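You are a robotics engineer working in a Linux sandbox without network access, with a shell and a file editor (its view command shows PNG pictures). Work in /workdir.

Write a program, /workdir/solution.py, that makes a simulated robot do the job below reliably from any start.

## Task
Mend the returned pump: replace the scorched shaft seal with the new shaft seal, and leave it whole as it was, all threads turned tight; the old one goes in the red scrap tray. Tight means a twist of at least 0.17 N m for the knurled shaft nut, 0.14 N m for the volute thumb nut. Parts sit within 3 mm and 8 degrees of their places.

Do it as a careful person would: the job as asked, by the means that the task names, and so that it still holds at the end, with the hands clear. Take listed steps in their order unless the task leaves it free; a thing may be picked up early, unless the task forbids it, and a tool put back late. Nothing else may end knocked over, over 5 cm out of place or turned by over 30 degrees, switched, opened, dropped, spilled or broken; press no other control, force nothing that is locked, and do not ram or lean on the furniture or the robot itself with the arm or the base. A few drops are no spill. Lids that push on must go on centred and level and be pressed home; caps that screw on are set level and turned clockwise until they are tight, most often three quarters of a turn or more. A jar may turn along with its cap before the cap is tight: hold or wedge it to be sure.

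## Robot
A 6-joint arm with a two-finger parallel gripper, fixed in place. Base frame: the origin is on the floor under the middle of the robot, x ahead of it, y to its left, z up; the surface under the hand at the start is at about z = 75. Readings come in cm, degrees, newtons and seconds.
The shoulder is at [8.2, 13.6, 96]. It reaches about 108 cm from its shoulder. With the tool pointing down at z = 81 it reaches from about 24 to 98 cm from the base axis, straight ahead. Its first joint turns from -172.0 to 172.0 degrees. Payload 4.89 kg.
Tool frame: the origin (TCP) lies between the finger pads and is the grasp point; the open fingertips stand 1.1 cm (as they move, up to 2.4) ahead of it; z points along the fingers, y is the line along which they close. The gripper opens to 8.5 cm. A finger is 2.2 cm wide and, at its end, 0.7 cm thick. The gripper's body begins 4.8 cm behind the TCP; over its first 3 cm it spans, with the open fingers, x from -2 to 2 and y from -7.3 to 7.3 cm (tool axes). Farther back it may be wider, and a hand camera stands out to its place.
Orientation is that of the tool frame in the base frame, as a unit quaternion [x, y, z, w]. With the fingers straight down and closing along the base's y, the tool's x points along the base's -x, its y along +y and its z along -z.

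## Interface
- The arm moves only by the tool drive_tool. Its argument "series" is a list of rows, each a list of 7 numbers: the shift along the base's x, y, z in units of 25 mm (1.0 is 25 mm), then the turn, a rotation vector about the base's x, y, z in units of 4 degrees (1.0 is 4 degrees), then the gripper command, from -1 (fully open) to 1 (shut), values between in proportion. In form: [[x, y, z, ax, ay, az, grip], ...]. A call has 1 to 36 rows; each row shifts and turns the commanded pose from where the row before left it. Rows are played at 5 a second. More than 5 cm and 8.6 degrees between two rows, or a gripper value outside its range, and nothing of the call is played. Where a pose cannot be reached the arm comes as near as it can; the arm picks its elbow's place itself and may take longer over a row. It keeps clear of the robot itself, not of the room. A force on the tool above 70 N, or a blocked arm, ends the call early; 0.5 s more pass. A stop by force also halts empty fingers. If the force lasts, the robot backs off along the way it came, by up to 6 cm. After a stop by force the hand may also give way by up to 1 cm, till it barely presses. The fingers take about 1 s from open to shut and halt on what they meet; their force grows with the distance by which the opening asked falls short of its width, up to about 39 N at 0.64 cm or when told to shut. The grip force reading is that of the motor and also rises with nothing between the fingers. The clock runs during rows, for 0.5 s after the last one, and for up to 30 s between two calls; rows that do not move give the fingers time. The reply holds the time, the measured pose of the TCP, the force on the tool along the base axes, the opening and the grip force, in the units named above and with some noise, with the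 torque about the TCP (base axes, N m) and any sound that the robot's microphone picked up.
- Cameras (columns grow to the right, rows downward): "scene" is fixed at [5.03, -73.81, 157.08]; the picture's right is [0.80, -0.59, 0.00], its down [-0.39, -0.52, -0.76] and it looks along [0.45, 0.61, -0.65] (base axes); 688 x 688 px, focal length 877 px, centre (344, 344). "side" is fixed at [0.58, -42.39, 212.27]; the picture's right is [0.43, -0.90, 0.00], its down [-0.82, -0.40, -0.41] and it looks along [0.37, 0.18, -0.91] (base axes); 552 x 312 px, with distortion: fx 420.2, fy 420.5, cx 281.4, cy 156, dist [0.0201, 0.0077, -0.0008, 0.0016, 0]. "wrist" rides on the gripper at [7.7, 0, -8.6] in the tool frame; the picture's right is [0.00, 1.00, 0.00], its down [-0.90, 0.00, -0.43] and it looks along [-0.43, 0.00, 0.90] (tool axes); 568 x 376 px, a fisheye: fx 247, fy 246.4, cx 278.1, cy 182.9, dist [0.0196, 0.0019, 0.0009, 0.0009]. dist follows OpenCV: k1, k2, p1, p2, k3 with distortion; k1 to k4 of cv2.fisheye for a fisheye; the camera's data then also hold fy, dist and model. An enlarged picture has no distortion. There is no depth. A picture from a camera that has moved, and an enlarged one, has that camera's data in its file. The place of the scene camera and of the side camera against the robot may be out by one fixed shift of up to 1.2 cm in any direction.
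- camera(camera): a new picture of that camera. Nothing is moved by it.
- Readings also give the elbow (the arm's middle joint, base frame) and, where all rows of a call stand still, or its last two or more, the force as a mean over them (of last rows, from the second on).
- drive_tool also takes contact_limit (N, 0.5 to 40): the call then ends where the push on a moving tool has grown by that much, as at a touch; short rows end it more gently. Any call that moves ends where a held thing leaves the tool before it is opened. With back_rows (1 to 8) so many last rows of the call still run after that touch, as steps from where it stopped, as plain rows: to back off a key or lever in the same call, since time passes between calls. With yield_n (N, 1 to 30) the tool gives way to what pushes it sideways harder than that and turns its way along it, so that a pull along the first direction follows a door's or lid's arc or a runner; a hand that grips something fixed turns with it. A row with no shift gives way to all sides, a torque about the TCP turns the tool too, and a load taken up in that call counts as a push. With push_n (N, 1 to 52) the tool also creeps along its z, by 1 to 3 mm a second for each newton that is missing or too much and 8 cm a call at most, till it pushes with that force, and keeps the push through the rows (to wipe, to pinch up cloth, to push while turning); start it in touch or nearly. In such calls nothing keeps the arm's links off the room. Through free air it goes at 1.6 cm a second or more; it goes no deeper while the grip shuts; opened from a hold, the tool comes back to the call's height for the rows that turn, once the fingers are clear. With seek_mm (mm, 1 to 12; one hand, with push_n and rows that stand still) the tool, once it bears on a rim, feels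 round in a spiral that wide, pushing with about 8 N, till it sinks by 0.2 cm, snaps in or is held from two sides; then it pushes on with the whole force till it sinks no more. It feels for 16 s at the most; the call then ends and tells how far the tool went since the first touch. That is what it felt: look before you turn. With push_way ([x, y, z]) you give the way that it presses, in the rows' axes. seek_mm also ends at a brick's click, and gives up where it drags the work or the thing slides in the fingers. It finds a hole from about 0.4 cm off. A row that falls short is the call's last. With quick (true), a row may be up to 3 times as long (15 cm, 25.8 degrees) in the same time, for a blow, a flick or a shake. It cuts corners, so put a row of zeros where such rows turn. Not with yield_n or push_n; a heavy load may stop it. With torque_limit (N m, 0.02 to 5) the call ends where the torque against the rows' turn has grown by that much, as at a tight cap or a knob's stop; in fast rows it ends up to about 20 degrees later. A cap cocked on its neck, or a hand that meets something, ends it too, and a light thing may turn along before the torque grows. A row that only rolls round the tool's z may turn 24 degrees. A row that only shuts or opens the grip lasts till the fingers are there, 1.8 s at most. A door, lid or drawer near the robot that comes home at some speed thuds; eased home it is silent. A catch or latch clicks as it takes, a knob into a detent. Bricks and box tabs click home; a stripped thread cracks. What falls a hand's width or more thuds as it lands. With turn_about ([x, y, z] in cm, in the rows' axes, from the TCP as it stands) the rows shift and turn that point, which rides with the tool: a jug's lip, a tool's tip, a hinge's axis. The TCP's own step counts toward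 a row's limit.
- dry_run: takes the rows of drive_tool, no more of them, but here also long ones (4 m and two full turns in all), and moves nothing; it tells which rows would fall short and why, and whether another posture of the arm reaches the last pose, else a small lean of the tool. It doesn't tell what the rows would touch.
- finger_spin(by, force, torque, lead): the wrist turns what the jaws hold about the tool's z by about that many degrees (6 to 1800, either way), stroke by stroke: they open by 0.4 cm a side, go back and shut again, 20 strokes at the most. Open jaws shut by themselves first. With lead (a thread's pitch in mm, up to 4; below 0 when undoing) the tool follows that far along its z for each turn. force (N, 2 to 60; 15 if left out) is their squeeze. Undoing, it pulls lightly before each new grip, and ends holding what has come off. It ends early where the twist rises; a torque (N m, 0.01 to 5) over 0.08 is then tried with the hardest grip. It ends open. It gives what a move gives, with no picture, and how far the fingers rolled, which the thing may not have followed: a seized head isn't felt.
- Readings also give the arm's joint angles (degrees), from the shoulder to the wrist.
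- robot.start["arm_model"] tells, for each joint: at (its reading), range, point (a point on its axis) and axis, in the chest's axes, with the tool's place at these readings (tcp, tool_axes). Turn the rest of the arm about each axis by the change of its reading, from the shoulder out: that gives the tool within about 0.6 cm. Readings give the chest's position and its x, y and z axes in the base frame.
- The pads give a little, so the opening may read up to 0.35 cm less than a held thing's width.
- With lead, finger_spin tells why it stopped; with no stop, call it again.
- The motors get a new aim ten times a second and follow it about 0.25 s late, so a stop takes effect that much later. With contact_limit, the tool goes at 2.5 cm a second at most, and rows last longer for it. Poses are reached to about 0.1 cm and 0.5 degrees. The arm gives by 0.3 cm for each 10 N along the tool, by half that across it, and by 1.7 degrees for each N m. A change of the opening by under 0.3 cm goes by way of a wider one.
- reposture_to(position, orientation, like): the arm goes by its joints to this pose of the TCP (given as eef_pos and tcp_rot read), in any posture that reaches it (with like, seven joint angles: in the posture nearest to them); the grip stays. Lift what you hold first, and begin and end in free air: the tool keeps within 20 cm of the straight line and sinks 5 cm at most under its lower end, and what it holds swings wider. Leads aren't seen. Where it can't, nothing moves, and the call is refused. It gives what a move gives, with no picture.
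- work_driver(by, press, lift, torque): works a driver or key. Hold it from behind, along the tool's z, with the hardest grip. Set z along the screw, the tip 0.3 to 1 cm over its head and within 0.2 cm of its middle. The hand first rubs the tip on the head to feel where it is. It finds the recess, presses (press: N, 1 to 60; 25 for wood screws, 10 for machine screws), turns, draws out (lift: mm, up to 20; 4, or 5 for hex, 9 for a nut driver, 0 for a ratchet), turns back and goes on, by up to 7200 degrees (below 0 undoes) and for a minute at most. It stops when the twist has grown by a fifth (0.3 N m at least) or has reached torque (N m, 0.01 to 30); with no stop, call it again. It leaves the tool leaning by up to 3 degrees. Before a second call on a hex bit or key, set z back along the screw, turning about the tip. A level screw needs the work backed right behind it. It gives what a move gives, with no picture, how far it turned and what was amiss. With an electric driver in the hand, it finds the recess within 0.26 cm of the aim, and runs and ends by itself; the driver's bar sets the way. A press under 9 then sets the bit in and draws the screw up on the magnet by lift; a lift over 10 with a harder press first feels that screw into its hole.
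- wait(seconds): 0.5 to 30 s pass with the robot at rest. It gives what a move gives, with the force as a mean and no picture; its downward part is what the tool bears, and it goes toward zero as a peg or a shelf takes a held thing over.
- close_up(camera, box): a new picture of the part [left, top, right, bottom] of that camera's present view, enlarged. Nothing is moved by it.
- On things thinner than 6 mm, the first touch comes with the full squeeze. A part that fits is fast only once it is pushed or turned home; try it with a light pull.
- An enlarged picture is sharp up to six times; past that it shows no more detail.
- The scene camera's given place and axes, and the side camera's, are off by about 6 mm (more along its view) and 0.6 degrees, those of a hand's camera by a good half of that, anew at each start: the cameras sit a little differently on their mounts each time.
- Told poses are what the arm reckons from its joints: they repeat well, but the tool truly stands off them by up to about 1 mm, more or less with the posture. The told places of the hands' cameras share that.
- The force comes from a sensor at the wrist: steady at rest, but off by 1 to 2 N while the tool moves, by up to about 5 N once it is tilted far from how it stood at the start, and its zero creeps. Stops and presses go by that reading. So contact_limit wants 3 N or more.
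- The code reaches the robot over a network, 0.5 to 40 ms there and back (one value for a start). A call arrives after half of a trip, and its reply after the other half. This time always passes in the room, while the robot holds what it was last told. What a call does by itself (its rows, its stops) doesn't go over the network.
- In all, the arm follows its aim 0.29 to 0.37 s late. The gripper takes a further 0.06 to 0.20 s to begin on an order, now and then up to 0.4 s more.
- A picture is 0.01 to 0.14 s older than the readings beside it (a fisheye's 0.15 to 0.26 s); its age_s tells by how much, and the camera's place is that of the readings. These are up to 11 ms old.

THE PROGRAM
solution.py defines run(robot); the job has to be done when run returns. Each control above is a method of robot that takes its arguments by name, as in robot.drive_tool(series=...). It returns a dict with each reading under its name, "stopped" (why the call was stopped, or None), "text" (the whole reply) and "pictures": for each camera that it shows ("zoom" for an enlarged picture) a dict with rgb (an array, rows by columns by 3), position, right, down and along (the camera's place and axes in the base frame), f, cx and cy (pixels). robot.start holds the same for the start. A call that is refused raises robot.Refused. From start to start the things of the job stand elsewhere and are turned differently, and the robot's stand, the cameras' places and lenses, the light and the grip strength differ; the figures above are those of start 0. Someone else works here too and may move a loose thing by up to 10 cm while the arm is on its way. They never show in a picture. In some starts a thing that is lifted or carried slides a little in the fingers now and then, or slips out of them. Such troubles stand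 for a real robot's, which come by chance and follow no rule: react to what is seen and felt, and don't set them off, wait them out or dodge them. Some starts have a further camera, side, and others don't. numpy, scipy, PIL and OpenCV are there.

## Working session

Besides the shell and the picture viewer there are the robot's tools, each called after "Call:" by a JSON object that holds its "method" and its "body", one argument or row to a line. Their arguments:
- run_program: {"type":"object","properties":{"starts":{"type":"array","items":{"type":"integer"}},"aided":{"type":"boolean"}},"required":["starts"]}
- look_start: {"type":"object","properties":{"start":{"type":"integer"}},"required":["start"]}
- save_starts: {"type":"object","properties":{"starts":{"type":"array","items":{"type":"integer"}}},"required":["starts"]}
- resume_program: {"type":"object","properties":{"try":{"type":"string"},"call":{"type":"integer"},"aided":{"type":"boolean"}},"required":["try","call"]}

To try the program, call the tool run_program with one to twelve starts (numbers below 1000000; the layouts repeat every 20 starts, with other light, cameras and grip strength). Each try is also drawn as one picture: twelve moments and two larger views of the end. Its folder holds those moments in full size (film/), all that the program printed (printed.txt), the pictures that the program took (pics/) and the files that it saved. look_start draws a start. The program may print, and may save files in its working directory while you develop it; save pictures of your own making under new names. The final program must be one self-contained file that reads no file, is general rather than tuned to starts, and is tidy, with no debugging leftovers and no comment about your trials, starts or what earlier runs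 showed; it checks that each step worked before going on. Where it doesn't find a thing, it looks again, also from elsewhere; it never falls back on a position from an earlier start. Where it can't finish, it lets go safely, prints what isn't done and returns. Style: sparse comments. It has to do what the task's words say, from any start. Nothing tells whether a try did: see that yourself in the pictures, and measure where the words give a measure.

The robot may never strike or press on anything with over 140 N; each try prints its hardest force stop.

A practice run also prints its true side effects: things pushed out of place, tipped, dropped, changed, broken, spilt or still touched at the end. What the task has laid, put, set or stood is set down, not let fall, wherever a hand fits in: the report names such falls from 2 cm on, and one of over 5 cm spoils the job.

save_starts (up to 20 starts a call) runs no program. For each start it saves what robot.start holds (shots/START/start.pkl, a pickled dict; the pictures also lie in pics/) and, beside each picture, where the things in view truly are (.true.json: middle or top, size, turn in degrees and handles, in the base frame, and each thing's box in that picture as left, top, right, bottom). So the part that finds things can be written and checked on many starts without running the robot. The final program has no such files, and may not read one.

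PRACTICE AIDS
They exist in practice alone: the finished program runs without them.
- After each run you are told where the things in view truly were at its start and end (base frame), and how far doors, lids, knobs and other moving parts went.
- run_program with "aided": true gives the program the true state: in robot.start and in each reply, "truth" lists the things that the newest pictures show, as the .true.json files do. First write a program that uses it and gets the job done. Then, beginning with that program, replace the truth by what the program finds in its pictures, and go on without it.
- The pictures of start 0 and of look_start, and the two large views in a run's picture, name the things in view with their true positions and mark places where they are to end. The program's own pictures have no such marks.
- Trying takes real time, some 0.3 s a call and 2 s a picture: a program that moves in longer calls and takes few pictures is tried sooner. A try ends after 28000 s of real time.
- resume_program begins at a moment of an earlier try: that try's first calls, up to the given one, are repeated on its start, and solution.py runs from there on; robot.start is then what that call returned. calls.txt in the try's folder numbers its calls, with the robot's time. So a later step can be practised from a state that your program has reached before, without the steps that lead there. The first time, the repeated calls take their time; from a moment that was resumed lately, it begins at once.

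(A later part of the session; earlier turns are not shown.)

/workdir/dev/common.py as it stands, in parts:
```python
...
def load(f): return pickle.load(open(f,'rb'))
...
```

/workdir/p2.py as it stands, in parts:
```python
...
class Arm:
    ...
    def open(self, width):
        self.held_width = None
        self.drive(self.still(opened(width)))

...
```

```bash
cd /workdir && cat p4.py dev/tail.py
```

```text
def finger_place(point, axes, height):
    """The TCP that has the point on the pads, at a height above their lowest corner."""
    cos, sin = -axes[2, 2], abs(axes[2, 0])
    depth = max((height - 1.1 * sin) / cos, min(height, 0.5))
    shift = (height - depth * cos) / sin - 1.1 if sin > 0.1 else 0.0
    return point - axes @ [shift * np.sign(axes[2, 0]), 0, FINGERTIP - depth]


class Mechanic(Workplace):
    def grip_point(self, part):
        """The middle of the gripped zone, and how far under it the fingertips may go."""
        kind, pose = part.kind, part.pose
        depth = (FINGERTIP - kind.over) / 2
        point = pose.carry(-depth * UP)
        return point, depth if stance(pose) == 1 else point[2] - self.floor(point) - 0.2

    def room_for(self, part, position, axes, opening):
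        hover = position - 4.4 * axes[:, 2]
        if not (self.arm.reaches(position, axes) and self.arm.reaches(hover, axes)):
            return -np.inf
        poses = [(p, axes) for p in (position, (position + hover) / 2, hover, hover + 5 * UP, hover + 11 * UP)]
        return self.clearance(poses, hand_points(opening), self.obstacles(part))

    def choose_grip(self, part, tried):
        kind, pose = part.kind, part.pose
        point, height = self.grip_point(part)
        if stance(pose):
            first = bearing(pose.axes[:, 0]) + 180 if kind is VOLUTE else self.yaw
            ways = [(first + yaw, kind.width) for yaw in sorted(range(-180, 180, 15), key=abs)]
        else:
            ways = [(bearing(pose.axes[:, 2]) + yaw, kind.height if yaw % 180 else kind.width)
                    for yaw in (0, 180, 90, 270)]
        best = (-0.5, None)
        for tilt, (yaw, width) in itertools.product((0, 15, -15, 30, -30, 45), ways):
            axes = tool(yaw, tilt)
            if any(np.abs(axes - other).max() < 0.3 for other in tried):
                continue
            room = self.room_for(part, finger_place(point, axes, height), axes, width + 1.3)
            best = max(best, (room - abs(tilt) / 100, (axes, width)), key=lambda b: b[0])
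            if room > 1.0:
                break
        if best[1] is None:
            raise Stuck(f"the {part.name} lies where the hand can't get at it")
        return best[1]

    def flip_place(self, part, axes):
        """The TCP for a grip at 45 degrees that clears the bench before and after half a roll."""
        kind = part.kind
        point, before = self.grip_point(part)
        after = kind.size + 0.1 if stance(part.pose) else kind.height - (FINGERTIP - kind.over) / 2 + 0.1
        shift, depth = (before - after) / np.sqrt(2), (before + after) / np.sqrt(2) - 1.1
        return point - axes @ [shift, 0, FINGERTIP - depth]

    def flip_grip(self, part):
        """Tool axes from which half a roll turns the part a quarter toward upright, if there is room."""
        pose = part.pose
        for yaw in range(0, 360, 20) if stance(pose) else [bearing(pose.axes[:, 2]) + 180]:
            axes = tool(yaw, 45)
            position = self.flip_place(part, axes)
            rolled = axes @ turn(180 * UP)
            if min(self.room_for(part, position, a, part.kind.opening) for a in (axes, rolled)) > 1.0:
                sweep = self.arm.between((position + 3.5 * UP, axes), (position + 3.5 * UP, rolled), 6)
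                if self.clearance(sweep, hand_points(part.kind.opening), self.obstacles(part)) > 1.0:
                    return axes
        return None

    def close_on(self, part, pose, width):
        arm = self.arm
        arm.drive(arm.still(1.0, 2))
        if not -0.5 < arm.reply["grip_width"] - width < 0.3:
            arm.open(width + 1.3)
            return False
        part.last_seen, part.pose = pose.origin, None
        self.held, arm.held_width = part, arm.reply["grip_width"]
        self.in_hand = Pose((pose.origin - arm.position) @ arm.axes, arm.axes.T @ pose.axes)
        self.look_in_hand(resting=True)
        return True

    def let_go(self):
        part, self.held = self.held, None
        if part:
            part.last_seen = self.arm.position
            self.arm.open(max(part.kind.opening, self.arm.reply["grip_width"] + 1.2))
        self.arm.move(self.arm.position - 4.4 * self.arm.axes[:, 2], step=2, rest=1)

    def pick(self, part):
        """Takes hold of a loose part; tells whether the grip is one for flipping it."""
        arm, tried = self.arm, []
        for _ in range(8):
            if not (part.pose and np.linalg.norm(arm.position - part.pose.origin) < 10):
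                self.locate(part)
            wrong = stance(part.pose) != 1 and part is not self.old_seal
            flip = self.flip_grip(part) if wrong and not tried else None
            axes, width = self.choose_grip(part, tried) if flip is None else (flip, part.kind.width)

            def place():
                point, height = self.grip_point(part)
                return finger_place(point, axes, height) if flip is None else self.flip_place(part, axes)

            arm.open(width + 1.3)
            if not self.travel(place() - 4.4 * axes[:, 2], axes):
                tried.append(axes)
                continue
            before, part.last_seen = part.pose, part.middle(part.pose)
            part.pose = self.examine(part, part.last_seen)
            if not part.pose or apart(part.pose.origin, before.origin) > 0.5 \
                    or part.pose.axes[:, 2] @ before.axes[:, 2] < 0.98:
                continue
            position = place()
            arm.move(position - 3 * axes[:, 2], axes)
            if not arm.feel(position - 0.7 * axes[:, 2], step=0.5):
                arm.settle(position - 0.7 * axes[:, 2], axes)
                arm.feel(position)
            if np.linalg.norm(arm.position - position) > 0.35:
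                tried.append(axes)
            elif self.close_on(part, part.pose, width):
                return flip is not None
            self.let_go()
        raise Stuck(f"the {part.name} could not be picked up")

    def fetch(self, part):
        """Ends with the part upright under an upright hand."""
        for _ in range(10):
            flipping = self.pick(part)
            axes = self.arm.axes
            if flipping:
                self.set_down(self.held_middle(), axes @ turn(180 * UP))
            elif part is self.old_seal or min(-axes[2, 2], -self.in_hand.axes[2, 2]) > 0.99:
                return
            else:
                self.set_down(*self.free_spot())
        raise Stuck(f"the {part.name} could not be stood upright")

    def held_middle(self):
        return self.arm.position + self.arm.axes @ self.held.middle(self.in_hand)

    def resting_place(self, spot, axes):
        """The TCP at which the held part, or else a fingertip, is down at the spot."""
        part = (self.in_hand.carry(body_points(self.held.kind)) @ axes[2]).min()
        hand = (hand_points(self.held.kind.width) @ axes[2]).min() - 0.1
        return at_height(spot - axes @ self.held.middle(self.in_hand), self.floor(spot) - min(part, hand))

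    def level_axes(self, yaw):
        """Tool axes that hold the part upright; for the volute, yaw is the side of its outlet."""
        axes = tool(yaw)
        if self.held.kind is VOLUTE:
            axes = tool(2 * yaw - 180 - bearing(axes @ self.in_hand.axes[:, 0]))
        lean = np.degrees(np.cross(axes @ self.in_hand.axes[:, 2], UP))
        return turn(lean) @ axes if 2.5 < np.linalg.norm(lean) < 35 else axes

    def free_spot(self, avoid=()):
        """A bare spot for the held part, with room to take it again or to flip it, and the tool axes."""
        arm, part = self.arm, self.held
        kind, points, blocks = part.kind, self.carried_points(), self.obstacles()
        now = Pose(arm.position + arm.axes @ self.in_hand.origin, arm.axes @ self.in_hand.axes)
        choices = [self.level_axes(self.yaw)] if stance(now) == 1 and -arm.axes[2, 2] > 0.99 else \
            [turn(yaw * UP) @ arm.axes for yaw in sorted(range(-180, 180, 30), key=abs)]
        spots = [self.pump.carry(np.array([back, side, 0.0])) for back in range(-12, 9, 2) for side in range(-44, 57, 2)]
        others = [(other.pose.origin, other.kind.size) for other in self.parts if other.pose]
        others += [(spot, 0) for spot in avoid]
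        for spot in sorted(spots, key=lambda s: apart(s, self.pump.carry(np.array([0, 8.0, 0])))):
            margin = max(around(margins, plan.pixel(spot), 0) for plan, margins in self.bare)
            if margin < kind.size + 3 or apart(spot, arm.shoulder) < 36 or apart(spot, self.tray.origin) < kind.size + 11 \
                    or any(apart(spot, other) < kind.size + size + 4.5 for other, size in others):
                continue
            for axes in choices:
                position = self.resting_place(spot, axes)
                poses = [(position + rise * UP, axes) for rise in (0, 5, 11)]
                if not arm.reaches(position, axes) or self.clearance(poses, points, blocks) < 2.5:
                    continue
                laid = Part(part.name, kind, pose=Pose(position + axes @ self.in_hand.origin, axes @ self.in_hand.axes))
                if stance(now) == 1 or part is self.old_seal or self.flip_grip(laid) is not None:
                    return spot, axes
        raise Stuck(f"there is no free spot for the {part.name}")

    def set_down(self, spot, axes):
        """Lowers the held part until it is felt to stand; tells whether it did."""
        arm, part = self.arm, self.held
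        if not self.travel(self.resting_place(spot, axes) + 1.5 * UP, axes):
            return False
        if -axes[2, 2] > 0.9:
            self.look_in_hand()
        position = self.resting_place(spot, axes)
        arm.feel(position - 0.8 * UP, limit=4, step=0.25)
        if arm.position[2] > position[2] + 0.7:
            arm.move(position + 4 * UP)
            return False
        spot = self.held_middle()
        part.pose = Pose(arm.position + arm.axes @ self.in_hand.origin, arm.axes @ self.in_hand.axes)
        self.let_go()
        if -axes[2, 2] < 0.9:
            self.travel(at_height(spot, self.bench + 9), tool(bearing(-axes[:, 2] * np.sign(axes[2, 0])) + 180))
        part.last_seen, part.pose = spot, self.examine(part, spot)
        return True

    def park(self):
        blocked = []
        while len(blocked) < 4:
            spot, axes = self.free_spot(blocked)
            if self.set_down(spot, axes):
                return True
            blocked.append(spot)
        raise Stuck(f"the {self.held.name} could not be set down")

    def regrip(self, kind, position, roll):
        """Opens, turns the wrist back to a roll and shuts again; gives the twist read while open."""
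        arm = self.arm
        arm.open(kind.opening)
        arm.drive(arm.rolling(arm.roll - roll, arm.grip))
        axes = tool(bearing(arm.axes[:, 0]))
        if np.linalg.norm(arm.position - position) > 0.06 or arm.axes[2, 2] > -0.99995:
            arm.move(position, axes)
        zero = arm.reply["torque"][2]
        arm.drive(arm.still(1.0))
        return zero

    def unscrew(self, part, rise):
        arm, kind = self.arm, part.kind
        for _ in range(16):
            self.regrip(kind, self.seat(part, rise + kind.over).origin, STROKE)
            arm.drive(arm.rolling(2 * STROKE, 1.0))
            rise = min(rise + kind.pitch * STROKE / 180, 6.2 * kind.pitch)
            if rise > 5.4 * kind.pitch:
                if not arm.move(arm.position + 0.6 * UP, step=0.2, contact_limit=5):
                    return
        raise Stuck(f"the {part.name} doesn't come undone")

    def take_off(self, part, pose):
        arm, kind = self.arm, part.kind
        rise = max(pose.origin[2] - self.seat(part).origin[2], 0.0)
        rise *= rise > 0.25
        pose = self.seat(part, rise)
        position, axes = pose.origin + kind.over * UP, tool(self.yaw)
        arm.move(position + 1.5 * UP + kind.lift / 3 * UP, axes)
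        arm.feel(position + 0.6 * UP, step=0.5)
        arm.settle(position + 0.6 * UP, axes)
        arm.feel(position)
        if kind.pitch:
            self.unscrew(part, rise)
            pose = upright(arm.position - kind.over * UP)
        if not self.close_on(part, pose, kind.width):
            self.let_go()
            return
        clear = at_height(arm.position, self.seat(part, kind.lift + kind.over + 0.5).origin[2])
        if arm.move(clear, step=0.5, contact_limit=15) and arm.move(clear, step=0.3, contact_limit=20):
            self.let_go()

    def obtain(self, part):
        for _ in range(3):
            pose = None if part.pose or self.held else self.on_post(part)
            if pose:
                self.take_off(part, pose)
            elif not self.held:
                self.fetch(part)
            if self.held:
                return
        raise Stuck(f"the {part.name} doesn't come off")

    def held_rise(self):
        arm = self.arm
        return (arm.position + arm.axes @ self.in_hand.origin)[2] - self.seat(self.held).origin[2]

    def insert(self, part):
        """Lowers the held part over its post; tells whether it went down."""
        arm, kind = self.arm, part.kind
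        allowed = 1.05 if kind.pitch else 0.25

        def pose_at(rise):
            axes = self.level_axes(self.yaw)
            return self.seat(part, rise).origin - axes @ self.in_hand.origin, axes

        self.go(*pose_at(kind.lift + 0.5))
        self.look_in_hand()
        arm.move(*pose_at(kind.lift))
        arm.settle(*pose_at(kind.lift))
        for _ in range(3):
            arm.feel(at_height(arm.position, pose_at(-0.5)[0][2]))
            if self.held_rise() < allowed:
                return True
            arm.drive(arm.still(count=3), push_n=5, seek_mm=3)
            if self.held_rise() < allowed:
                return True
        arm.move(at_height(arm.position, pose_at(kind.lift + 0.5)[0][2]), step=0.5, contact_limit=15)
        return False

    def tighten(self, part):
        """Turns in small steps, reading the twist at rest; tells whether the nut is tight."""
        arm, kind = self.arm, part.kind
        zero = self.regrip(kind, self.seat(part, kind.over).origin, -60)
        twists = []
        for step in range(30):
            arm.drive(arm.rolling(-4, 1.0) + arm.still(count=2))
            twists.append(arm.reply["torque"][2] - zero)
            if twists[-1] > kind.tight + 0.07:
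                return True
            if step > 8 and max(twists) < 0.08:
                return False
        return np.sort(twists)[-3] > 1.1 * kind.tight

    def screw_on(self, part):
        arm, kind, rise = self.arm, part.kind, self.held_rise()
        arm.drive(arm.rolling(arm.roll + STROKE, 1.0))
        for _ in range(14):
            if arm.drive(arm.rolling(-2 * STROKE, 1.0), torque_limit=0.12) and self.tighten(part):
                return True
            rise = max(rise - kind.pitch * STROKE / 180, 0)
            self.regrip(kind, self.seat(part, rise + kind.over).origin, -STROKE)
        return False

    def try_to_remove(self, part):
        self.obtain(part)
        self.park()
        return part.pose is not None

    def try_to_scrap(self, part):
        arm = self.arm
        self.obtain(part)
        for view in itertools.chain([None], self.lookouts(self.tray.origin)):
            if view is None:
                self.travel(at_height(self.tray.origin, self.bench + PUMP_TOP + 6), tool(self.yaw))
            tray = spot_tray(view or arm.camera(), self.pump.origin)
            if tray:
                self.tray = tray
                break
        else:
            raise Stuck("the scrap tray was not found")
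        points, blocks = self.carried_points(), self.obstacles()
        choices = [turn(yaw * UP) @ arm.axes for yaw in sorted(range(-180, 180, 15), key=abs)]
        choices = [(self.resting_place(tray.origin, axes), axes) for axes in choices]
        _, axes = max((c for c in choices if arm.reaches(*c)),
                      key=lambda c: min(self.clearance([c], points, blocks), 1.2))
        self.travel(self.resting_place(tray.origin, axes) + 9 * UP, axes)
        tray = spot_tray(arm.camera(), self.pump.origin)
        if tray and apart(tray.origin, self.tray.origin) > 2:
            self.tray = tray
            return False
        if not self.set_down(self.tray.origin, axes):
            return False
        self.travel(at_height(self.tray.origin, self.bench + PUMP_TOP + 5), tool(self.yaw))
        self.tray = spot_tray(arm.camera(), self.pump.origin) or self.tray
        self.locate(part)
        return self.in_tray(part.middle(part.pose), 0.5)

    def try_to_fit(self, part):
        self.obtain(part)
        if not self.insert(part):
            return False
        tight = not part.kind.pitch or self.screw_on(part)
        self.let_go()
        pose = self.on_post(part)
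        return tight and pose is not None and pose.origin[2] < self.seat(part, 0.3).origin[2]

    def persist(self, action, part):
        for _ in range(5):
            try:
                if action(part):
                    return
            except Dropped:
                self.let_go()
                self.arm.robot.wait(seconds=2)
        raise Stuck(f"the {part.name} didn't end where it belongs")

    def prepare(self):
        self.find_pump()
        self.survey()
        self.locate(self.new_seal)

    def steps(self):
        upper = [*self.thumb_nuts, self.volute, self.shaft_nut, self.impeller]
        return [*((f"take off the {part.name}", self.try_to_remove, part) for part in upper),
                ("put the scorched seal in the scrap tray", self.try_to_scrap, self.old_seal),
                *((f"fit the {part.name}", self.try_to_fit, part) for part in [self.new_seal, *upper[::-1]])]

    def withdraw(self):
        arm = self.arm
        if self.held:
            try:
                self.park()
            except (Stuck, Dropped):
                pass
            self.let_go()
        arm.open(max(arm.reply["grip_width"], 4.5))
        arm.move(at_height(arm.position, max(arm.position[2], BENCH + 36)))


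def run(robot):
    mechanic = Mechanic(robot)
    steps = mechanic.steps()
    try:
        mechanic.prepare()
        while steps:
            mechanic.persist(*steps[0][1:])
            steps.pop(0)
        print("Done: the pump has its new seal and all three nuts are tight.")
    except (Stuck, robot.Refused) as reason:
        print(f"Stopped: {reason}. Not done: {'; '.join(step[0] for step in steps)}.")
    mechanic.withdraw()


# ---- dev harness ----
import pickle, traceback, os
_log = open('log.txt', 'w')
def L(*a):
    print(*a, file=_log, flush=True)
np.set_printoptions(precision=2, suppress=True, linewidth=200)
def _f(x):
    if isinstance(x, Pose): return f'P({x.origin} z={x.axes[:,2]} yaw={bearing(x.axes[:,0]):.1f} fit={x.fit:.2f})'
    if isinstance(x, Part): return x.name
    if isinstance(x, Kind): return f'K{x.width}'
    if isinstance(x, (list, tuple)): return '[' + ' '.join(_f(y) for y in x[:4]) + ']'
    if isinstance(x, np.ndarray) and x.shape == (3, 3): return f'R({bearing(x[:,0]):.0f},{np.degrees(np.arcsin(x[2,0])):.0f})'
    if isinstance(x, View): return 'view'
    return str(x)[:60]
_depth = [0]
def _trace(cls, name, after=None):
    fn = getattr(cls, name)
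    def w(self, *a, **k):
        _depth[0] += 1
        try:
            r = fn(self, *a, **k)
        except Exception as e:
            L('  ' * _depth[0] + f'{name} {_f(a)} RAISED {type(e).__name__} {e}'); raise
        finally:
            _depth[0] -= 1
        arm = getattr(self, 'arm', self)
        L('  ' * _depth[0] + f'[{arm.reply["time_s"]:.0f} c{Spy.calls} p{Spy.pics}] {name} {_f(a)} -> {_f(r)} {after(self) if after else ""}')
        return r
    setattr(cls, name, w)
for n in 'find_pump on_post examine locate choose_grip close_on pick fetch free_spot set_down unscrew take_off tighten screw_on try_to_remove try_to_scrap try_to_fit best_pose'.split():
    _trace(Mechanic, n)
_trace(Mechanic, 'look_in_hand', lambda s: _f(s.in_hand) + Spy.truth_in_hand(s))
_trace(Mechanic, 'insert', lambda s: f'rise {s.held_rise():.2f}')
_trace(Mechanic, 'measure_pump', lambda s: f'{s.arm.correction} {_f(s.pump)}')
_trace(Mechanic, 'survey', lambda s: f'{_f(s.tray)} {_f(s.leaflet)}')
class Spy:
    calls = 0; pics = 0; truth = []; hook = None
    def __init__(s, r):
        s.r = r; s.start = r.start; s.Refused = r.Refused
    @staticmethod
    def truth_in_hand(m):
        c = [t for t in Spy.truth if 'centre' in t and 'tray' not in t['name']]
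        if not c: return ''
        t = min(c, key=lambda t: np.linalg.norm(t['centre'] - m.held_middle()))
        return f' TRUE d={(t["centre"] - m.held_middle()) @ m.arm.axes} tilt={t["tilt"]}'
    def __getattr__(s, n):
        fn = getattr(s.r, n)
        def w(**k):
            if Spy.hook: Spy.hook(s, n, k)
            r = fn(**k); Spy.calls += 1
            if n in ('camera', 'close_up'):
                Spy.pics += 1; Spy.truth = r.get('truth', [])
            extra = [l[:110] for l in r['text'].split('\n') if not l.startswith(('time_s', 'eef_pos', 'tcp_rot', 'wrist_force', 'torque:', 'grip_', 'joint', 'elbow', 'chest', 'mean f', 'stops so'))]
            if n == 'drive_tool':
                o = {a: b for a, b in k.items() if a != 'series'}
                print(f"c{Spy.calls} t={r['time_s']} n={len(k['series'])} {o} p={r['eef_pos']} q7={r['joint angles'][6]} F={r['wrist_force']} Tz={r['torque'][2]} w={r['grip_width']} {extra}", file=_moves, flush=True)
                if any('heard' in e or 'left the' in e or 'short' in e or 'block' in e for e in extra): L('   !!', Spy.calls, r['time_s'], r['eef_pos'], extra)
            return r
        return w
_moves = open('moves.txt', 'w')
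_run = run
def run(robot):
    try:
        _run(Spy(robot))
    except Exception:
        L(traceback.format_exc()); print(traceback.format_exc()[-600:])
```

```bash
cd /workdir && cat > /tmp/a.py <<'E'
import pickle, numpy as np
from scipy.spatial.transform import Rotation as R
np.set_printoptions(precision=3, suppress=True, linewidth=200)
for s in range(20):
    st=pickle.load(open(f'shots/{s}/start.pkl','rb'))
    p=st['pictures']['wrist']; A=R.from_quat(st['tcp_rot']).as_matrix()
    told=np.array([p[k] for k in ('right','down','along')]).T
    print(s, st['eef_pos'], (np.array(p['position'])-st['eef_pos'])@A, (A.T@told).ravel(), np.array(st['arm_model']['tcp'])+st['chest position']-st['eef_pos'])
print(st['text'][:1500]); print({k:v for k,v in p.items() if k!='rgb'})
E
python3 /tmp/a.py; ls runs/013_start3 runs/013_start3/pics | head -40; cat runs/013_start3/pics/$(ls runs/013_start3/pics | grep json | sed -n 10p)
```

```text
0 [47.12, 7.03, 119.48] [ 7.66 -0.05 -8.65] [ 0.    -0.902 -0.431  1.     0.     0.     0.    -0.431  0.902] [ 0.02 -0.02  0.02]
1 [29.54, -37.11, 122.23] [ 7.64 -0.11 -8.68] [-0.001 -0.903 -0.429  1.    -0.001 -0.002  0.001 -0.429  0.903] [0.   0.01 0.01]
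2 [8.0, -46.72, 120.28] [ 7.72  0.1  -8.65] [-0.001 -0.903 -0.43   1.    -0.001  0.    -0.    -0.43   0.903] [0.   0.   0.01]
3 [19.89, -46.63, 123.29] [ 7.7  -0.1  -8.67] [ 0.001 -0.903 -0.429  1.     0.002 -0.001  0.002 -0.429  0.903] [0.01 0.05 0.01]
4 [21.4, -45.97, 120.5] [ 7.65  -0.127 -8.69 ] [ 0.    -0.903 -0.429  1.    -0.     0.001 -0.001 -0.43   0.903] [ 0.01 -0.02  0.  ]
5 [-26.1, -73.06, 112.69] [ 7.57 -0.01 -8.69] [ 0.001 -0.903 -0.429  1.     0.001 -0.     0.001 -0.429  0.903] [ 0.02 -0.02  0.01]
6 [18.45, -43.74, 124.52] [ 7.65   0.073 -8.67 ] [ 0.002 -0.903 -0.43   1.     0.001  0.001 -0.    -0.43   0.903] [-0.01 -0.02  0.  ]
7 [47.15, -30.29, 117.97] [ 7.74 -0.12 -8.66] [-0.001 -0.903 -0.429  1.    -0.001  0.001 -0.001 -0.429  0.903] [ 0.02 -0.02 -0.01]
8 [31.83, -46.89, 117.8] [ 7.697 -0.09  -8.645] [-0.    -0.902 -0.432  1.    -0.001  0.001 -0.001 -0.432  0.902] [ 0.    0.   -0.02]
9 [19.19, -41.33, 124.74] [ 7.61  0.05 -8.65] [-0.002 -0.903 -0.429  1.    -0.001 -0.002  0.002 -0.429  0.903] [-0.01  0.01 -0.02]
10 [28.75, -37.72, 120.06] [ 7.6    0.003 -8.69 ] [-0.001 -0.903 -0.43   1.    -0.001  0.    -0.001 -0.43   0.903] [0.01 0.   0.01]
11 [-3.13, -55.93, 121.85] [ 7.65 -0.13 -8.67] [-0.    -0.902 -0.431  1.     0.    -0.001  0.001 -0.431  0.902] [ 0.02 -0.04  0.01]
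12 [47.33, -30.01, 121.03] [ 7.657 -0.055 -8.635] [-0.    -0.903 -0.43   1.    -0.     0.    -0.    -0.43   0.903] [-0.01  0.    0.  ]
13 [41.79, -22.55, 125.06] [ 7.678 -0.095 -8.685] [-0.    -0.902 -0.432  1.    -0.001  0.001 -0.001 -0.432  0.902] [ 0.02 -0.01  0.02]
14 [28.33, -48.39, 117.2] [ 7.78  0.04 -8.65] [ 0.    -0.904 -0.428  1.     0.001 -0.001  0.001 -0.428  0.904] [ 0.01  0.01 -0.04]
15 [16.28, -49.49, 119.32] [ 7.572  0.008 -8.685] [-0.002 -0.903 -0.431  1.    -0.001 -0.002  0.001 -0.431  0.903] [0.01 0.01 0.  ]
16 [-15.51, -75.99, 112.62] [ 7.753 -0.053 -8.656] [ 0.001 -0.902 -0.432  1.     0.     0.    -0.    -0.432  0.902] [ 0.03  0.03 -0.05]
17 [-4.39, -53.88, 118.35] [ 7.6   0.01 -8.65] [ 0.001 -0.903 -0.43   1.     0.001  0.002 -0.001 -0.43   0.903] [-0.03 -0.02  0.01]
18 [6.07, -47.96, 121.94] [ 7.64  -0.085 -8.61 ] [ 0.001 -0.903 -0.43   1.    -0.     0.002 -0.002 -0.43   0.903] [ 0.01 -0.02  0.  ]
19 [43.42, -23.35, 125.77] [ 7.653 -0.107 -8.635] [-0.001 -0.903 -0.43   1.    -0.001  0.001 -0.001 -0.43   0.903] [-0.01 -0.01  0.  ]
time_s: 0.0
eef_pos: [43.42, -23.35, 125.77]
tcp_rot: [0.0, 1.0, -0.001, 0.001]
wrist_force: [0.0, 0.0, 0.0]
torque: [0.0, 0.0, 0.0]
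grip_width: 8.53
grip_force: 0.1
joint angles: [-49.7, -7.3, 0.0, 79.8, 72.6, 90.0, -49.6]
elbow: [3.0, 4.61, 138.2]
chest position: [-0.01, -0.01, 96.0]
chest axes: [[1.0, -0.0002, 0.0], [0.0002, 1.0, 0.0], [0.0, 0.0, 1.0]]
{'position': array([ 35.75, -23.44, 134.39]), 'right': array([ 0.001,  1.   , -0.001]), 'down': array([ 0.902, -0.   ,  0.432]), 'along': array([ 0.432, -0.001, -0.902]), 'f': 247.0, 'cx': 278.1, 'cy': 182.9, 'fy': 246.4, 'dist': array([0.02 , 0.002, 0.001, 0.001]), 'model': 'fisheye', 'age_s': 0.162}
runs/013_start3:
calls.txt
film
film.png
log.txt
moves.txt
pics
printed.txt
solution.py

runs/013_start3/pics:
000_scene.json
000_scene.png
000_side.json
000_side.png
000_wrist.json
000_wrist.png
002_wrist.json
002_wrist.png
005_zoom.json
005_zoom.png
006_zoom.json
006_zoom.png
008_zoom.json
008_zoom.png
009_zoom.json
009_zoom.png
012_zoom.json
012_zoom.png
013_zoom.json
013_zoom.png
015_zoom.json
015_zoom.png
016_zoom.json
016_zoom.png
019_zoom.json
019_zoom.png
020_zoom.json
020_zoom.png
022_zoom.json
{"position": [18.45, -44.28, 112.72], "right": [0.7045, 0.7097, -0.0062], "down": [0.6425, -0.6341, 0.4303], "along": [0.3014, -0.3071, -0.9026], "f": 1061.5, "cx": 962.4, "cy": 277.9, "age_s": 0.216}
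```

```bash
cd /workdir && head -c 1500 runs/013_start3/calls.txt; echo; grep -n "close_up\|camera(" e*.py aided.py devlib.py | head -20; tail -60 runs/013_start3/moves.txt | cut -c1-220
```

```text
1 4.1 s drive_tool
2 4.2 s camera
3 5.9 s drive_tool
4 5.9 s close_up
5 6.1 s close_up
6 9.3 s drive_tool
7 9.4 s close_up
8 9.5 s close_up
9 12.7 s drive_tool
10 12.7 s close_up
11 12.8 s close_up
12 14.5 s drive_tool
13 14.5 s close_up
14 14.7 s close_up
15 17.9 s drive_tool
16 17.9 s close_up
17 18.0 s close_up
18 21.1 s drive_tool
19 21.1 s close_up
20 21.2 s close_up
21 26.8 s drive_tool
22 28.7 s drive_tool
23 32.0 s drive_tool
24 32.9 s drive_tool
25 35.1 s drive_tool
26 37.2 s drive_tool
27 37.2 s camera
28 39.5 s drive_tool
29 39.5 s camera
30 41.7 s drive_tool
31 41.7 s camera
32 41.9 s close_up
33 45.0 s drive_tool
34 47.5 s drive_tool
35 47.5 s close_up
36 48.5 s drive_tool
37 50.1 s drive_tool
38 51.4 s drive_tool
39 52.3 s drive_tool
40 54.8 s drive_tool
41 55.7 s drive_tool
42 57.2 s drive_tool
43 60.7 s drive_tool
44 62.0 s drive_tool
45 65.6 s drive_tool
46 66.5 s drive_tool
47 68.0 s drive_tool
48 71.5 s drive_tool
49 73.7 s drive_tool
50 77.2 s drive_tool
51 78.2 s drive_tool
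52 79.5 s drive_tool
53 83.0 s drive_tool
54 84.3 s drive_tool
55 87.8 s drive_tool
56 88.7 s drive_tool
57 90.2 s drive_tool
58 93.8 s drive_tool
59 94.9 s drive_tool
60 98.4 s drive_tool
61 99.3 s drive_tool
62 100.8 s drive_tool
63 104.3 s drive_tool
64 105.5 s drive_tool
65 109.0 s drive_tool
66 109.9 s drive_tool
67 111.4 s drive_tool
68 114.9 s drive_tool
69 116.2 s drive_tool
70 117.5 s drive_tool
71 121.0 s drive_tool
72 121.9 s drive_tool
73 123.4 s drive_tool
74 127.0 s drive
e2.py:7:        r=robot.close_up(camera='scene',box=[300,300,420,420]); truth(r,['thumb'])
e3.py:30:    r=robot.close_up(camera='scene',box=[320,340,440,460])
e3.py:33:    r=robot.close_up(camera='scene',box=[320,340,440,460])
e3.py:36:    r=robot.close_up(camera='scene',box=[300,290,460,460])
e6.py:5:        r=robot.camera(camera='scene'); truth(r,['thumb'])
aided.py:69:        if P is None: r=s.r.camera(camera='wrist'); pic=r['pictures']['wrist']
aided.py:72:            r=s.r.close_up(camera='wrist',box=[int(u-half),int(v-half),int(u+half),int(v+half)]); pic=r['pictures']['zoom']
devlib.py:37:        c=s.r.camera(camera=cam)['pictures'][cam] if cam=='wrist' else s.r.start['pictures'][cam] if cam in s.r.start.get('pictures',{}) else s.r.camera(camera=cam)['pictures'][cam]
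devlib.py:39:        return s.r.close_up(camera=cam,box=[int(u-half),int(v-half),int(u+half),int(v+half)])
devlib.py:66:    r=a.r.close_up(camera='scene',box=box)
c735 t=1231.6 n=3 {} p=[24.33, -49.32, 97.81] q7=-4.5 F=[1.0, 3.0, 0.2] Tz=0.1 w=2.13 []
c736 t=1232.9 n=3 {} p=[24.33, -49.33, 97.81] q7=-0.4 F=[1.0, 3.1, 0.0] Tz=0.12 w=2.13 []
c737 t=1234.3 n=3 {} p=[24.32, -49.32, 97.81] q7=3.7 F=[0.8, 2.8, -0.1] Tz=0.11 w=2.13 []
c738 t=1235.6 n=3 {} p=[24.31, -49.33, 97.8] q7=7.7 F=[1.7, 2.7, 0.1] Tz=0.13 w=2.13 []
c739 t=1236.9 n=3 {} p=[24.31, -49.33, 97.8] q7=11.6 F=[0.9, 3.0, 0.0] Tz=0.12 w=2.13 []
c740 t=1238.2 n=3 {} p=[24.3, -49.32, 97.8] q7=15.5 F=[1.1, 2.8, 0.2] Tz=0.14 w=2.13 []
c741 t=1239.5 n=3 {} p=[24.3, -49.33, 97.8] q7=19.4 F=[0.9, 3.2, 0.0] Tz=0.14 w=2.13 []
c742 t=1240.8 n=3 {} p=[24.29, -49.32, 97.8] q7=23.6 F=[1.4, 2.6, 0.0] Tz=0.13 w=2.13 []
c743 t=1242.1 n=3 {} p=[24.28, -49.32, 97.8] q7=27.7 F=[0.9, 3.2, 0.2] Tz=0.13 w=2.13 []
c744 t=1243.5 n=3 {} p=[24.24, -49.32, 97.8] q7=31.6 F=[1.3, 2.8, 0.1] Tz=0.11 w=2.13 []
c745 t=1244.8 n=3 {} p=[24.24, -49.31, 97.8] q7=35.6 F=[-1.1, 3.1, -0.4] Tz=0.13 w=2.13 []
c746 t=1246.1 n=3 {} p=[24.24, -49.31, 97.79] q7=39.6 F=[-2.2, 4.3, 0.2] Tz=0.14 w=2.13 []
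c747 t=1247.4 n=3 {} p=[24.23, -49.31, 97.79] q7=43.5 F=[-2.3, 4.2, 0.1] Tz=0.14 w=2.13 []
c748 t=1248.7 n=3 {} p=[24.23, -49.3, 97.79] q7=47.7 F=[-0.6, 3.3, 0.0] Tz=0.12 w=2.17 []
c749 t=1250.0 n=3 {} p=[24.21, -49.3, 97.79] q7=51.4 F=[-2.1, 3.5, 0.0] Tz=0.12 w=2.17 []
c750 t=1251.3 n=3 {} p=[24.22, -49.29, 97.79] q7=55.4 F=[-2.1, 4.1, 0.2] Tz=0.13 w=2.17 []
c751 t=1252.7 n=3 {} p=[24.21, -49.29, 97.79] q7=59.6 F=[-2.0, 4.1, 0.1] Tz=0.14 w=2.17 []
c752 t=1254.4 n=1 {} p=[24.21, -49.29, 97.79] q7=59.6 F=[-0.2, -0.9, 0.0] Tz=0.02 w=3.33 []
c753 t=1257.1 n=10 {} p=[24.29, -49.4, 97.86] q7=-164.8 F=[0.0, -0.5, -0.2] Tz=0.02 w=3.33 []
c754 t=1258.6 n=1 {} p=[24.27, -49.4, 97.87] q7=-164.9 F=[-0.9, -0.5, 0.2] Tz=0.02 w=2.2 []
c755 t=1259.5 n=14 {'torque_limit': 0.12} p=[24.27, -49.4, 97.87] q7=-162.3 F=[-0.5, -0.4, 1.2] Tz=-0.08 w=2.17 ['stopped in row 2: the torque grew by the amount asked; the commanded pose is now the measured one']
c756 t=1261.2 n=1 {} p=[24.27, -49.4, 97.87] q7=-164.1 F=[0.2, -0.7, 0.0] Tz=0.01 w=3.33 []
c757 t=1263.0 n=5 {} p=[24.27, -49.39, 97.86] q7=-59.7 F=[0.2, -0.6, -0.2] Tz=0.02 w=3.33 []
c758 t=1264.5 n=1 {} p=[24.35, -49.27, 97.89] q7=-60.2 F=[2.2, 4.6, 1.6] Tz=0.04 w=2.2 []
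c759 t=1265.8 n=3 {} p=[24.35, -49.27, 97.89] q7=-56.3 F=[1.3, 5.2, 1.9] Tz=0.12 w=2.2 []
c760 t=1267.1 n=3 {} p=[24.35, -49.28, 97.89] q7=-52.4 F=[1.3, 4.7, 0.8] Tz=0.13 w=2.2 []
c761 t=1268.4 n=3 {} p=[24.34, -49.28, 97.88] q7=-48.1 F=[1.5, 4.8, 1.2] Tz=0.17 w=2.2 []
c762 t=1269.7 n=3 {} p=[24.34, -49.28, 97.88] q7=-44.1 F=[1.1, 4.4, 1.0] Tz=0.14 w=2.2 []
c763 t=1271.0 n=3 {} p=[24.34, -49.28, 97.88] q7=-40.1 F=[1.6, 4.3, 1.4] Tz=0.15 w=2.2 []
c764 t=1272.3 n=3 {} p=[24.33, -49.28, 97.88] q7=-36.1 F=[0.5, 1.7, 0.6] Tz=0.15 w=2.2 []
c765 t=1273.7 n=3 {} p=[24.33, -49.29, 97.88] q7=-32.2 F=[1.4, 5.1, 1.0] Tz=0.13 w=2.2 []
c766 t=1275.0 n=3 {} p=[24.33, -49.29, 97.88] q7=-28.2 F=[1.0, 2.0, 0.3] Tz=0.16 w=2.2 []
c767 t=1276.3 n=3 {} p=[24.33, -49.29, 97.88] q7=-24.2 F=[1.0, 2.2, 0.2] Tz=0.14 w=2.2 []
c768 t=1277.6 n=3 {} p=[24.33, -49.29, 97.88] q7=-20.4 F=[0.8, 2.1, 0.3] Tz=0.15 w=2.2 []
c769 t=1278.9 n=3 {} p=[24.33, -49.29, 97.87] q7=-16.2 F=[0.6, 2.6, -0.1] Tz=0.17 w=2.2 []
c770 t=1280.2 n=3 {} p=[24.32, -49.3, 97.87] q7=-12.3 F=[0.1, 2.0, 0.2] Tz=0.14 w=2.2 []
c771 t=1281.5 n=3 {} p=[24.32, -49.3, 97.87] q7=-8.1 F=[1.0, 2.6, 0.4] Tz=0.14 w=2.2 []
c772 t=1282.9 n=3 {} p=[24.32, -49.3, 97.87] q7=-4.2 F=[1.0, 2.4, 1.0] Tz=0.17 w=2.2 []
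c773 t=1284.2 n=3 {} p=[24.31, -49.29, 97.87] q7=0.0 F=[0.7, 2.6, 0.2] Tz=0.18 w=2.2 []
c774 t=1285.5 n=3 {} p=[24.31, -49.3, 97.87] q7=3.8 F=[1.2, 2.6, 0.5] Tz=0.2 w=2.2 []
c775 t=1286.8 n=3 {} p=[24.3, -49.3, 97.87] q7=7.7 F=[1.3, 1.9, 0.9] Tz=0.18 w=2.2 []
c776 t=1288.1 n=3 {} p=[24.3, -49.3, 97.87] q7=11.8 F=[0.2, 2.2, 0.4] Tz=0.15 w=2.2 []
c777 t=1289.4 n=3 {} p=[24.3, -49.3, 97.86] q7=16.0 F=[0.9, 3.1, 0.3] Tz=0.18 w=2.2 []
c778 t=1290.8 n=3 {} p=[24.29, -49.31, 97.85] q7=19.9 F=[0.7, 2.3, 0.2] Tz=0.18 w=2.2 []
c779 t=1292.1 n=3 {} p=[24.27, -49.35, 97.85] q7=23.9 F=[1.3, 1.2, -0.1] Tz=0.16 w=2.2 []
c780 t=1293.4 n=3 {} p=[24.22, -49.42, 97.86] q7=27.8 F=[-2.8, 1.1, 0.1] Tz=0.16 w=2.2 []
c781 t=1294.7 n=3 {} p=[24.18, -49.46, 97.86] q7=31.8 F=[-3.1, 0.4, 0.3] Tz=0.14 w=2.17 []
c782 t=1296.0 n=3 {} p=[24.2, -49.41, 97.86] q7=35.8 F=[-2.4, -0.1, 0.2] Tz=0.15 w=2.17 []
c783 t=1297.3 n=3 {} p=[24.18, -49.42, 97.86] q7=39.9 F=[-3.1, 1.7, 0.8] Tz=0.16 w=2.13 []
c784 t=1298.6 n=3 {} p=[24.17, -49.41, 97.86] q7=43.7 F=[-2.8, 1.4, 0.0] Tz=0.2 w=2.13 []
c785 t=1300.0 n=3 {} p=[24.15, -49.4, 97.86] q7=47.8 F=[-2.5, 1.1, -0.1] Tz=0.22 w=2.13 []
c786 t=1301.3 n=3 {} p=[24.14, -49.38, 97.85] q7=51.7 F=[-2.9, 1.4, 0.2] Tz=0.21 w=2.13 []
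c787 t=1302.6 n=3 {} p=[24.14, -49.37, 97.85] q7=55.8 F=[-5.4, 2.2, 0.1] Tz=0.22 w=2.13 []
c788 t=1303.9 n=3 {} p=[24.13, -49.36, 97.85] q7=59.7 F=[-5.4, 2.6, 0.7] Tz=0.21 w=2.13 []
c789 t=1305.6 n=1 {} p=[24.13, -49.36, 97.85] q7=59.7 F=[0.3, -0.5, 0.1] Tz=0.01 w=3.33 []
c790 t=1307.1 n=4 {} p=[24.3, -49.4, 102.33] q7=60.2 F=[0.5, -0.9, -0.6] Tz=0.02 w=3.33 []
c791 t=1308.0 n=1 {} p=[24.3, -49.41, 102.31] q7=60.2 F=[0.3, -0.6, -0.5] Tz=0.01 w=3.33 []
c792 t=1311.8 n=15 {} p=[24.32, -49.4, 102.18] q7=-39.4 F=[0.7, -0.9, 0.1] Tz=0.02 w=3.33 []
c794 t=1313.1 n=1 {} p=[24.32, -49.4, 102.18] q7=-39.4 F=[0.4, -0.7, 0.4] Tz=0.02 w=4.52 []
c795 t=1314.4 n=3 {} p=[24.32, -49.37, 111.0] q7=-39.3 F=[0.3, -0.5, -0.5] Tz=0.01 w=4.52 []
```

```bash
cd /workdir && grep -v best_pose runs/013_start3/log.txt | tail -32 | cut -c1-260; awk -F'[c ]' '$2>=600 && $2<=725' runs/013_start3/moves.txt | cut -c1-150 | sed 's/the commanded pose is now.*//; s/\[\]$//' | grep -v "n=3 {}"
```

```text
      [824 c472 p83] examine [right thumb nut [ 35.   -39.06  75.82]] -> P([ 35.02 -39.1   76.67] z=[0. 0. 1.] yaw=0.0 fit=0.68) 
        [832 c477 p84] look_in_hand [] -> None P([-0.01 -0.16  1.27] z=[ 0.   -0.01 -1.  ] yaw=135.0 fit=0.77) TRUE d=[ 0.14  0.15 -0.08] tilt=0
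      [832 c477 p84] close_on [right thumb nut P([ 35.02 -39.1   76.67] z=[0. 0. 1.] yaw=0.0 fit=0.68) 2.2] -> True 
    [832 c477 p84] pick [right thumb nut] -> False 
  [832 c477 p84] fetch [right thumb nut] -> None 
    [839 c481 p85] look_in_hand [] -> None P([-0.   -0.11  1.27] z=[ 0.   -0.01 -1.  ] yaw=135.0 fit=0.75) TRUE d=[ 0.11  0.1  -0.01] tilt=1
  [844 c484 p85] insert [right thumb nut] -> True rise 0.61
    [930 c527 p85] tighten [right thumb nut] -> True 
  [930 c527 p85] screw_on [right thumb nut] -> True 
  [937 c532 p86] on_post [right thumb nut] -> P([ 16.6  -56.98  96.69] z=[0. 0. 1.] yaw=-45.1 fit=0.70) 
[937 c532 p86] try_to_fit [right thumb nut] -> True 
        [940 c534 p87] examine [left thumb nut [ 34.63 -47.65  75.82]] -> P([ 34.63 -47.67  76.67] z=[0. 0. 1.] yaw=0.0 fit=0.60) 
      [940 c534 p87] locate [left thumb nut] -> None 
      [940 c534 p87] choose_grip [left thumb nut []] -> [R(135,0) 2.2] 
      [945 c537 p88] examine [left thumb nut [ 34.63 -47.67  75.82]] -> P([ 34.61 -47.67  76.67] z=[0. 0. 1.] yaw=0.0 fit=0.68) 
        [954 c543 p89] look_in_hand [] -> None P([ 0.04 -0.13  1.17] z=[ 0. -0. -1.] yaw=134.7 fit=0.74) TRUE d=[ 0.05  0.12 -0.08] tilt=0
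      [954 c543 p89] close_on [left thumb nut P([ 34.61 -47.67  76.67] z=[0. 0. 1.] yaw=0.0 fit=0.68) 2.2] -> True 
    [954 c543 p89] pick [left thumb nut] -> False 
  [954 c543 p89] fetch [left thumb nut] -> None 
    [960 c547 p90] look_in_hand [] -> None P([ 0.08 -0.13  1.17] z=[ 0. -0. -1.] yaw=134.7 fit=0.68) TRUE d=[ 0.06  0.18 -0.  ] tilt=1
  [964 c550 p90] insert [left thumb nut] -> True rise 0.63
    [1022 c581 p90] tighten [left thumb nut] -> False 
    [1048 c600 p90] tighten [left thumb nut] -> False 
    [1073 c619 p90] tighten [left thumb nut] -> False 
    [1098 c638 p90] tighten [left thumb nut] -> False 
    [1149 c675 p90] tighten [left thumb nut] -> False 
    [1201 c713 p90] tighten [left thumb nut] -> False 
    [1253 c751 p90] tighten [left thumb nut] -> False 
    [1304 c788 p90] tighten [left thumb nut] -> True 
  [1304 c788 p90] screw_on [left thumb nut] -> True 
  [1312 c793 p91] on_post [left thumb nut] -> P([ 24.23 -49.33  96.84] z=[0. 0. 1.] yaw=-45.1 fit=0.69) 
[1312 c793 p91] try_to_fit [left thumb nut] -> True 
c601 t=1049.2 n=1 {} p=[24.29, -49.38, 97.89] q7=-20.1 F=[0.3, -0.5, 0.1] Tz=0.02 w=3.36 
c602 t=1051.3 n=7 {} p=[24.3, -49.38, 97.88] q7=-165.1 F=[0.3, -0.6, 0.0] Tz=0.02 w=3.36 
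c603 t=1052.2 n=1 {} p=[24.23, -49.32, 98.06] q7=-165.1 F=[0.3, -0.7, -0.1] Tz=0.02 w=3.36 
c604 t=1053.7 n=1 {} p=[24.28, -49.33, 98.06] q7=-165.1 F=[2.1, -1.4, -0.2] Tz=0.01 w=2.2 
c605 t=1054.6 n=14 {'torque_limit': 0.12} p=[24.28, -49.37, 98.06] q7=-163.0 F=[1.4, -0.8, 0.2] Tz=-0.1 w=2.17 ['stopped in row 2: the torque grew by 
c606 t=1055.9 n=1 {} p=[24.28, -49.36, 98.06] q7=-163.6 F=[0.5, -0.6, -0.2] Tz=0.0 w=3.33 
c607 t=1057.6 n=5 {} p=[24.28, -49.36, 98.06] q7=-60.0 F=[0.3, -0.6, -0.2] Tz=0.02 w=3.33 
c608 t=1058.5 n=1 {} p=[24.27, -49.33, 97.86] q7=-60.1 F=[0.2, -0.4, 0.4] Tz=0.03 w=3.33 
c609 t=1060.0 n=1 {} p=[24.34, -49.25, 97.88] q7=-60.1 F=[1.2, 2.2, 1.3] Tz=0.03 w=2.17 
c620 t=1074.6 n=1 {} p=[24.3, -49.37, 97.83] q7=-20.1 F=[-0.2, -0.2, 0.2] Tz=0.01 w=3.33 
c621 t=1076.7 n=7 {} p=[24.31, -49.37, 97.81] q7=-165.2 F=[0.3, -0.8, -0.1] Tz=0.0 w=3.33 
c622 t=1077.6 n=1 {} p=[24.21, -49.35, 98.03] q7=-165.0 F=[0.9, -0.9, -0.1] Tz=0.01 w=3.33 
c623 t=1078.9 n=1 {} p=[24.27, -49.35, 98.0] q7=-165.0 F=[3.2, -1.2, 0.1] Tz=0.01 w=2.2 
c624 t=1079.8 n=14 {'torque_limit': 0.12} p=[24.27, -49.33, 97.99] q7=-163.2 F=[0.9, -0.1, -0.2] Tz=-0.11 w=2.2 ['stopped in row 2: the torque grew by
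c625 t=1081.1 n=1 {} p=[24.28, -49.33, 97.99] q7=-164.6 F=[0.0, -0.7, -0.1] Tz=0.02 w=3.29 
c626 t=1082.8 n=5 {} p=[24.28, -49.32, 97.99] q7=-60.2 F=[0.2, -0.6, 0.1] Tz=0.0 w=3.29 
c627 t=1083.7 n=1 {} p=[24.28, -49.44, 97.9] q7=-60.3 F=[0.1, -0.4, -0.3] Tz=0.01 w=3.29 
c628 t=1085.2 n=1 {} p=[24.34, -49.26, 97.92] q7=-59.8 F=[1.8, 3.8, 0.5] Tz=0.02 w=2.13 
c639 t=1099.7 n=1 {} p=[24.29, -49.37, 97.87] q7=-20.1 F=[0.4, -0.7, -0.4] Tz=0.02 w=3.33 
c640 t=1101.8 n=7 {} p=[24.3, -49.37, 97.86] q7=-164.6 F=[0.2, -1.0, 0.0] Tz=0.03 w=3.33 
c641 t=1103.3 n=1 {} p=[24.28, -49.37, 97.86] q7=-164.7 F=[-0.9, -0.2, 0.5] Tz=0.05 w=2.17 
c642 t=1104.2 n=14 {'torque_limit': 0.12} p=[24.27, -49.36, 97.83] q7=-161.2 F=[0.4, -0.5, 0.2] Tz=-0.13 w=2.13 ['stopped in row 2: the torque grew by
c643 t=1105.5 n=1 {} p=[24.28, -49.36, 97.83] q7=-163.3 F=[0.1, -0.6, 0.1] Tz=0.02 w=3.33 
c644 t=1107.2 n=5 {} p=[24.28, -49.36, 97.83] q7=-60.1 F=[-0.2, -0.2, 0.4] Tz=0.02 w=3.33 
c645 t=1108.7 n=1 {} p=[24.32, -49.24, 97.81] q7=-60.0 F=[1.7, 3.7, 1.5] Tz=0.03 w=2.2 
c676 t=1151.5 n=1 {} p=[24.22, -49.3, 97.64] q7=59.7 F=[0.1, -1.0, 0.4] Tz=0.01 w=3.29 
c677 t=1154.2 n=10 {} p=[24.29, -49.37, 97.84] q7=-164.8 F=[0.3, -0.8, -0.1] Tz=0.02 w=3.29 
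c678 t=1155.7 n=1 {} p=[24.28, -49.36, 97.84] q7=-164.9 F=[-0.6, -0.6, 0.2] Tz=0.01 w=2.2 
c679 t=1156.6 n=14 {'torque_limit': 0.12} p=[24.27, -49.36, 97.81] q7=-163.2 F=[0.3, -1.0, 0.0] Tz=-0.05 w=2.17 ['stopped in row 2: the torque grew by
c680 t=1157.9 n=1 {} p=[24.28, -49.36, 97.8] q7=-164.0 F=[0.6, -1.0, 0.2] Tz=0.0 w=3.29 
c681 t=1159.6 n=5 {} p=[24.28, -49.36, 97.81] q7=-60.1 F=[0.6, -0.4, 0.1] Tz=0.01 w=3.29 
c682 t=1160.5 n=1 {} p=[24.29, -49.37, 97.89] q7=-60.1 F=[0.2, -0.9, -0.5] Tz=0.01 w=3.29 
c683 t=1162.0 n=1 {} p=[24.34, -49.25, 97.92] q7=-60.1 F=[1.6, 2.8, 0.4] Tz=0.03 w=2.2 
c714 t=1202.8 n=1 {} p=[24.33, -49.36, 97.87] q7=59.6 F=[0.3, -0.5, -0.1] Tz=0.01 w=3.33 
c715 t=1205.5 n=10 {} p=[24.31, -49.36, 97.87] q7=-164.7 F=[0.5, -0.2, 0.1] Tz=0.03 w=3.33 
c716 t=1207.0 n=1 {} p=[24.29, -49.36, 97.87] q7=-164.8 F=[-0.4, -0.4, 0.2] Tz=0.02 w=2.17 
c717 t=1208.1 n=14 {'torque_limit': 0.12} p=[24.21, -49.35, 97.86] q7=-140.8 F=[0.6, -0.6, -0.2] Tz=-0.05 w=2.17 ['stopped in row 3: the torque grew b
c718 t=1209.4 n=1 {} p=[24.22, -49.35, 97.86] q7=-142.1 F=[0.4, -0.3, 0.1] Tz=0.01 w=3.33 
c719 t=1210.9 n=4 {} p=[24.22, -49.34, 97.86] q7=-60.4 F=[0.1, -0.5, 0.5] Tz=0.01 w=3.33 
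c720 t=1211.8 n=1 {} p=[24.22, -49.34, 97.86] q7=-60.5 F=[0.2, -0.7, 0.3] Tz=0.01 w=3.33 
c721 t=1213.1 n=1 {} p=[24.38, -49.27, 97.85] q7=-60.4 F=[2.2, 1.9, 0.2] Tz=0.0 w=2.2 
```

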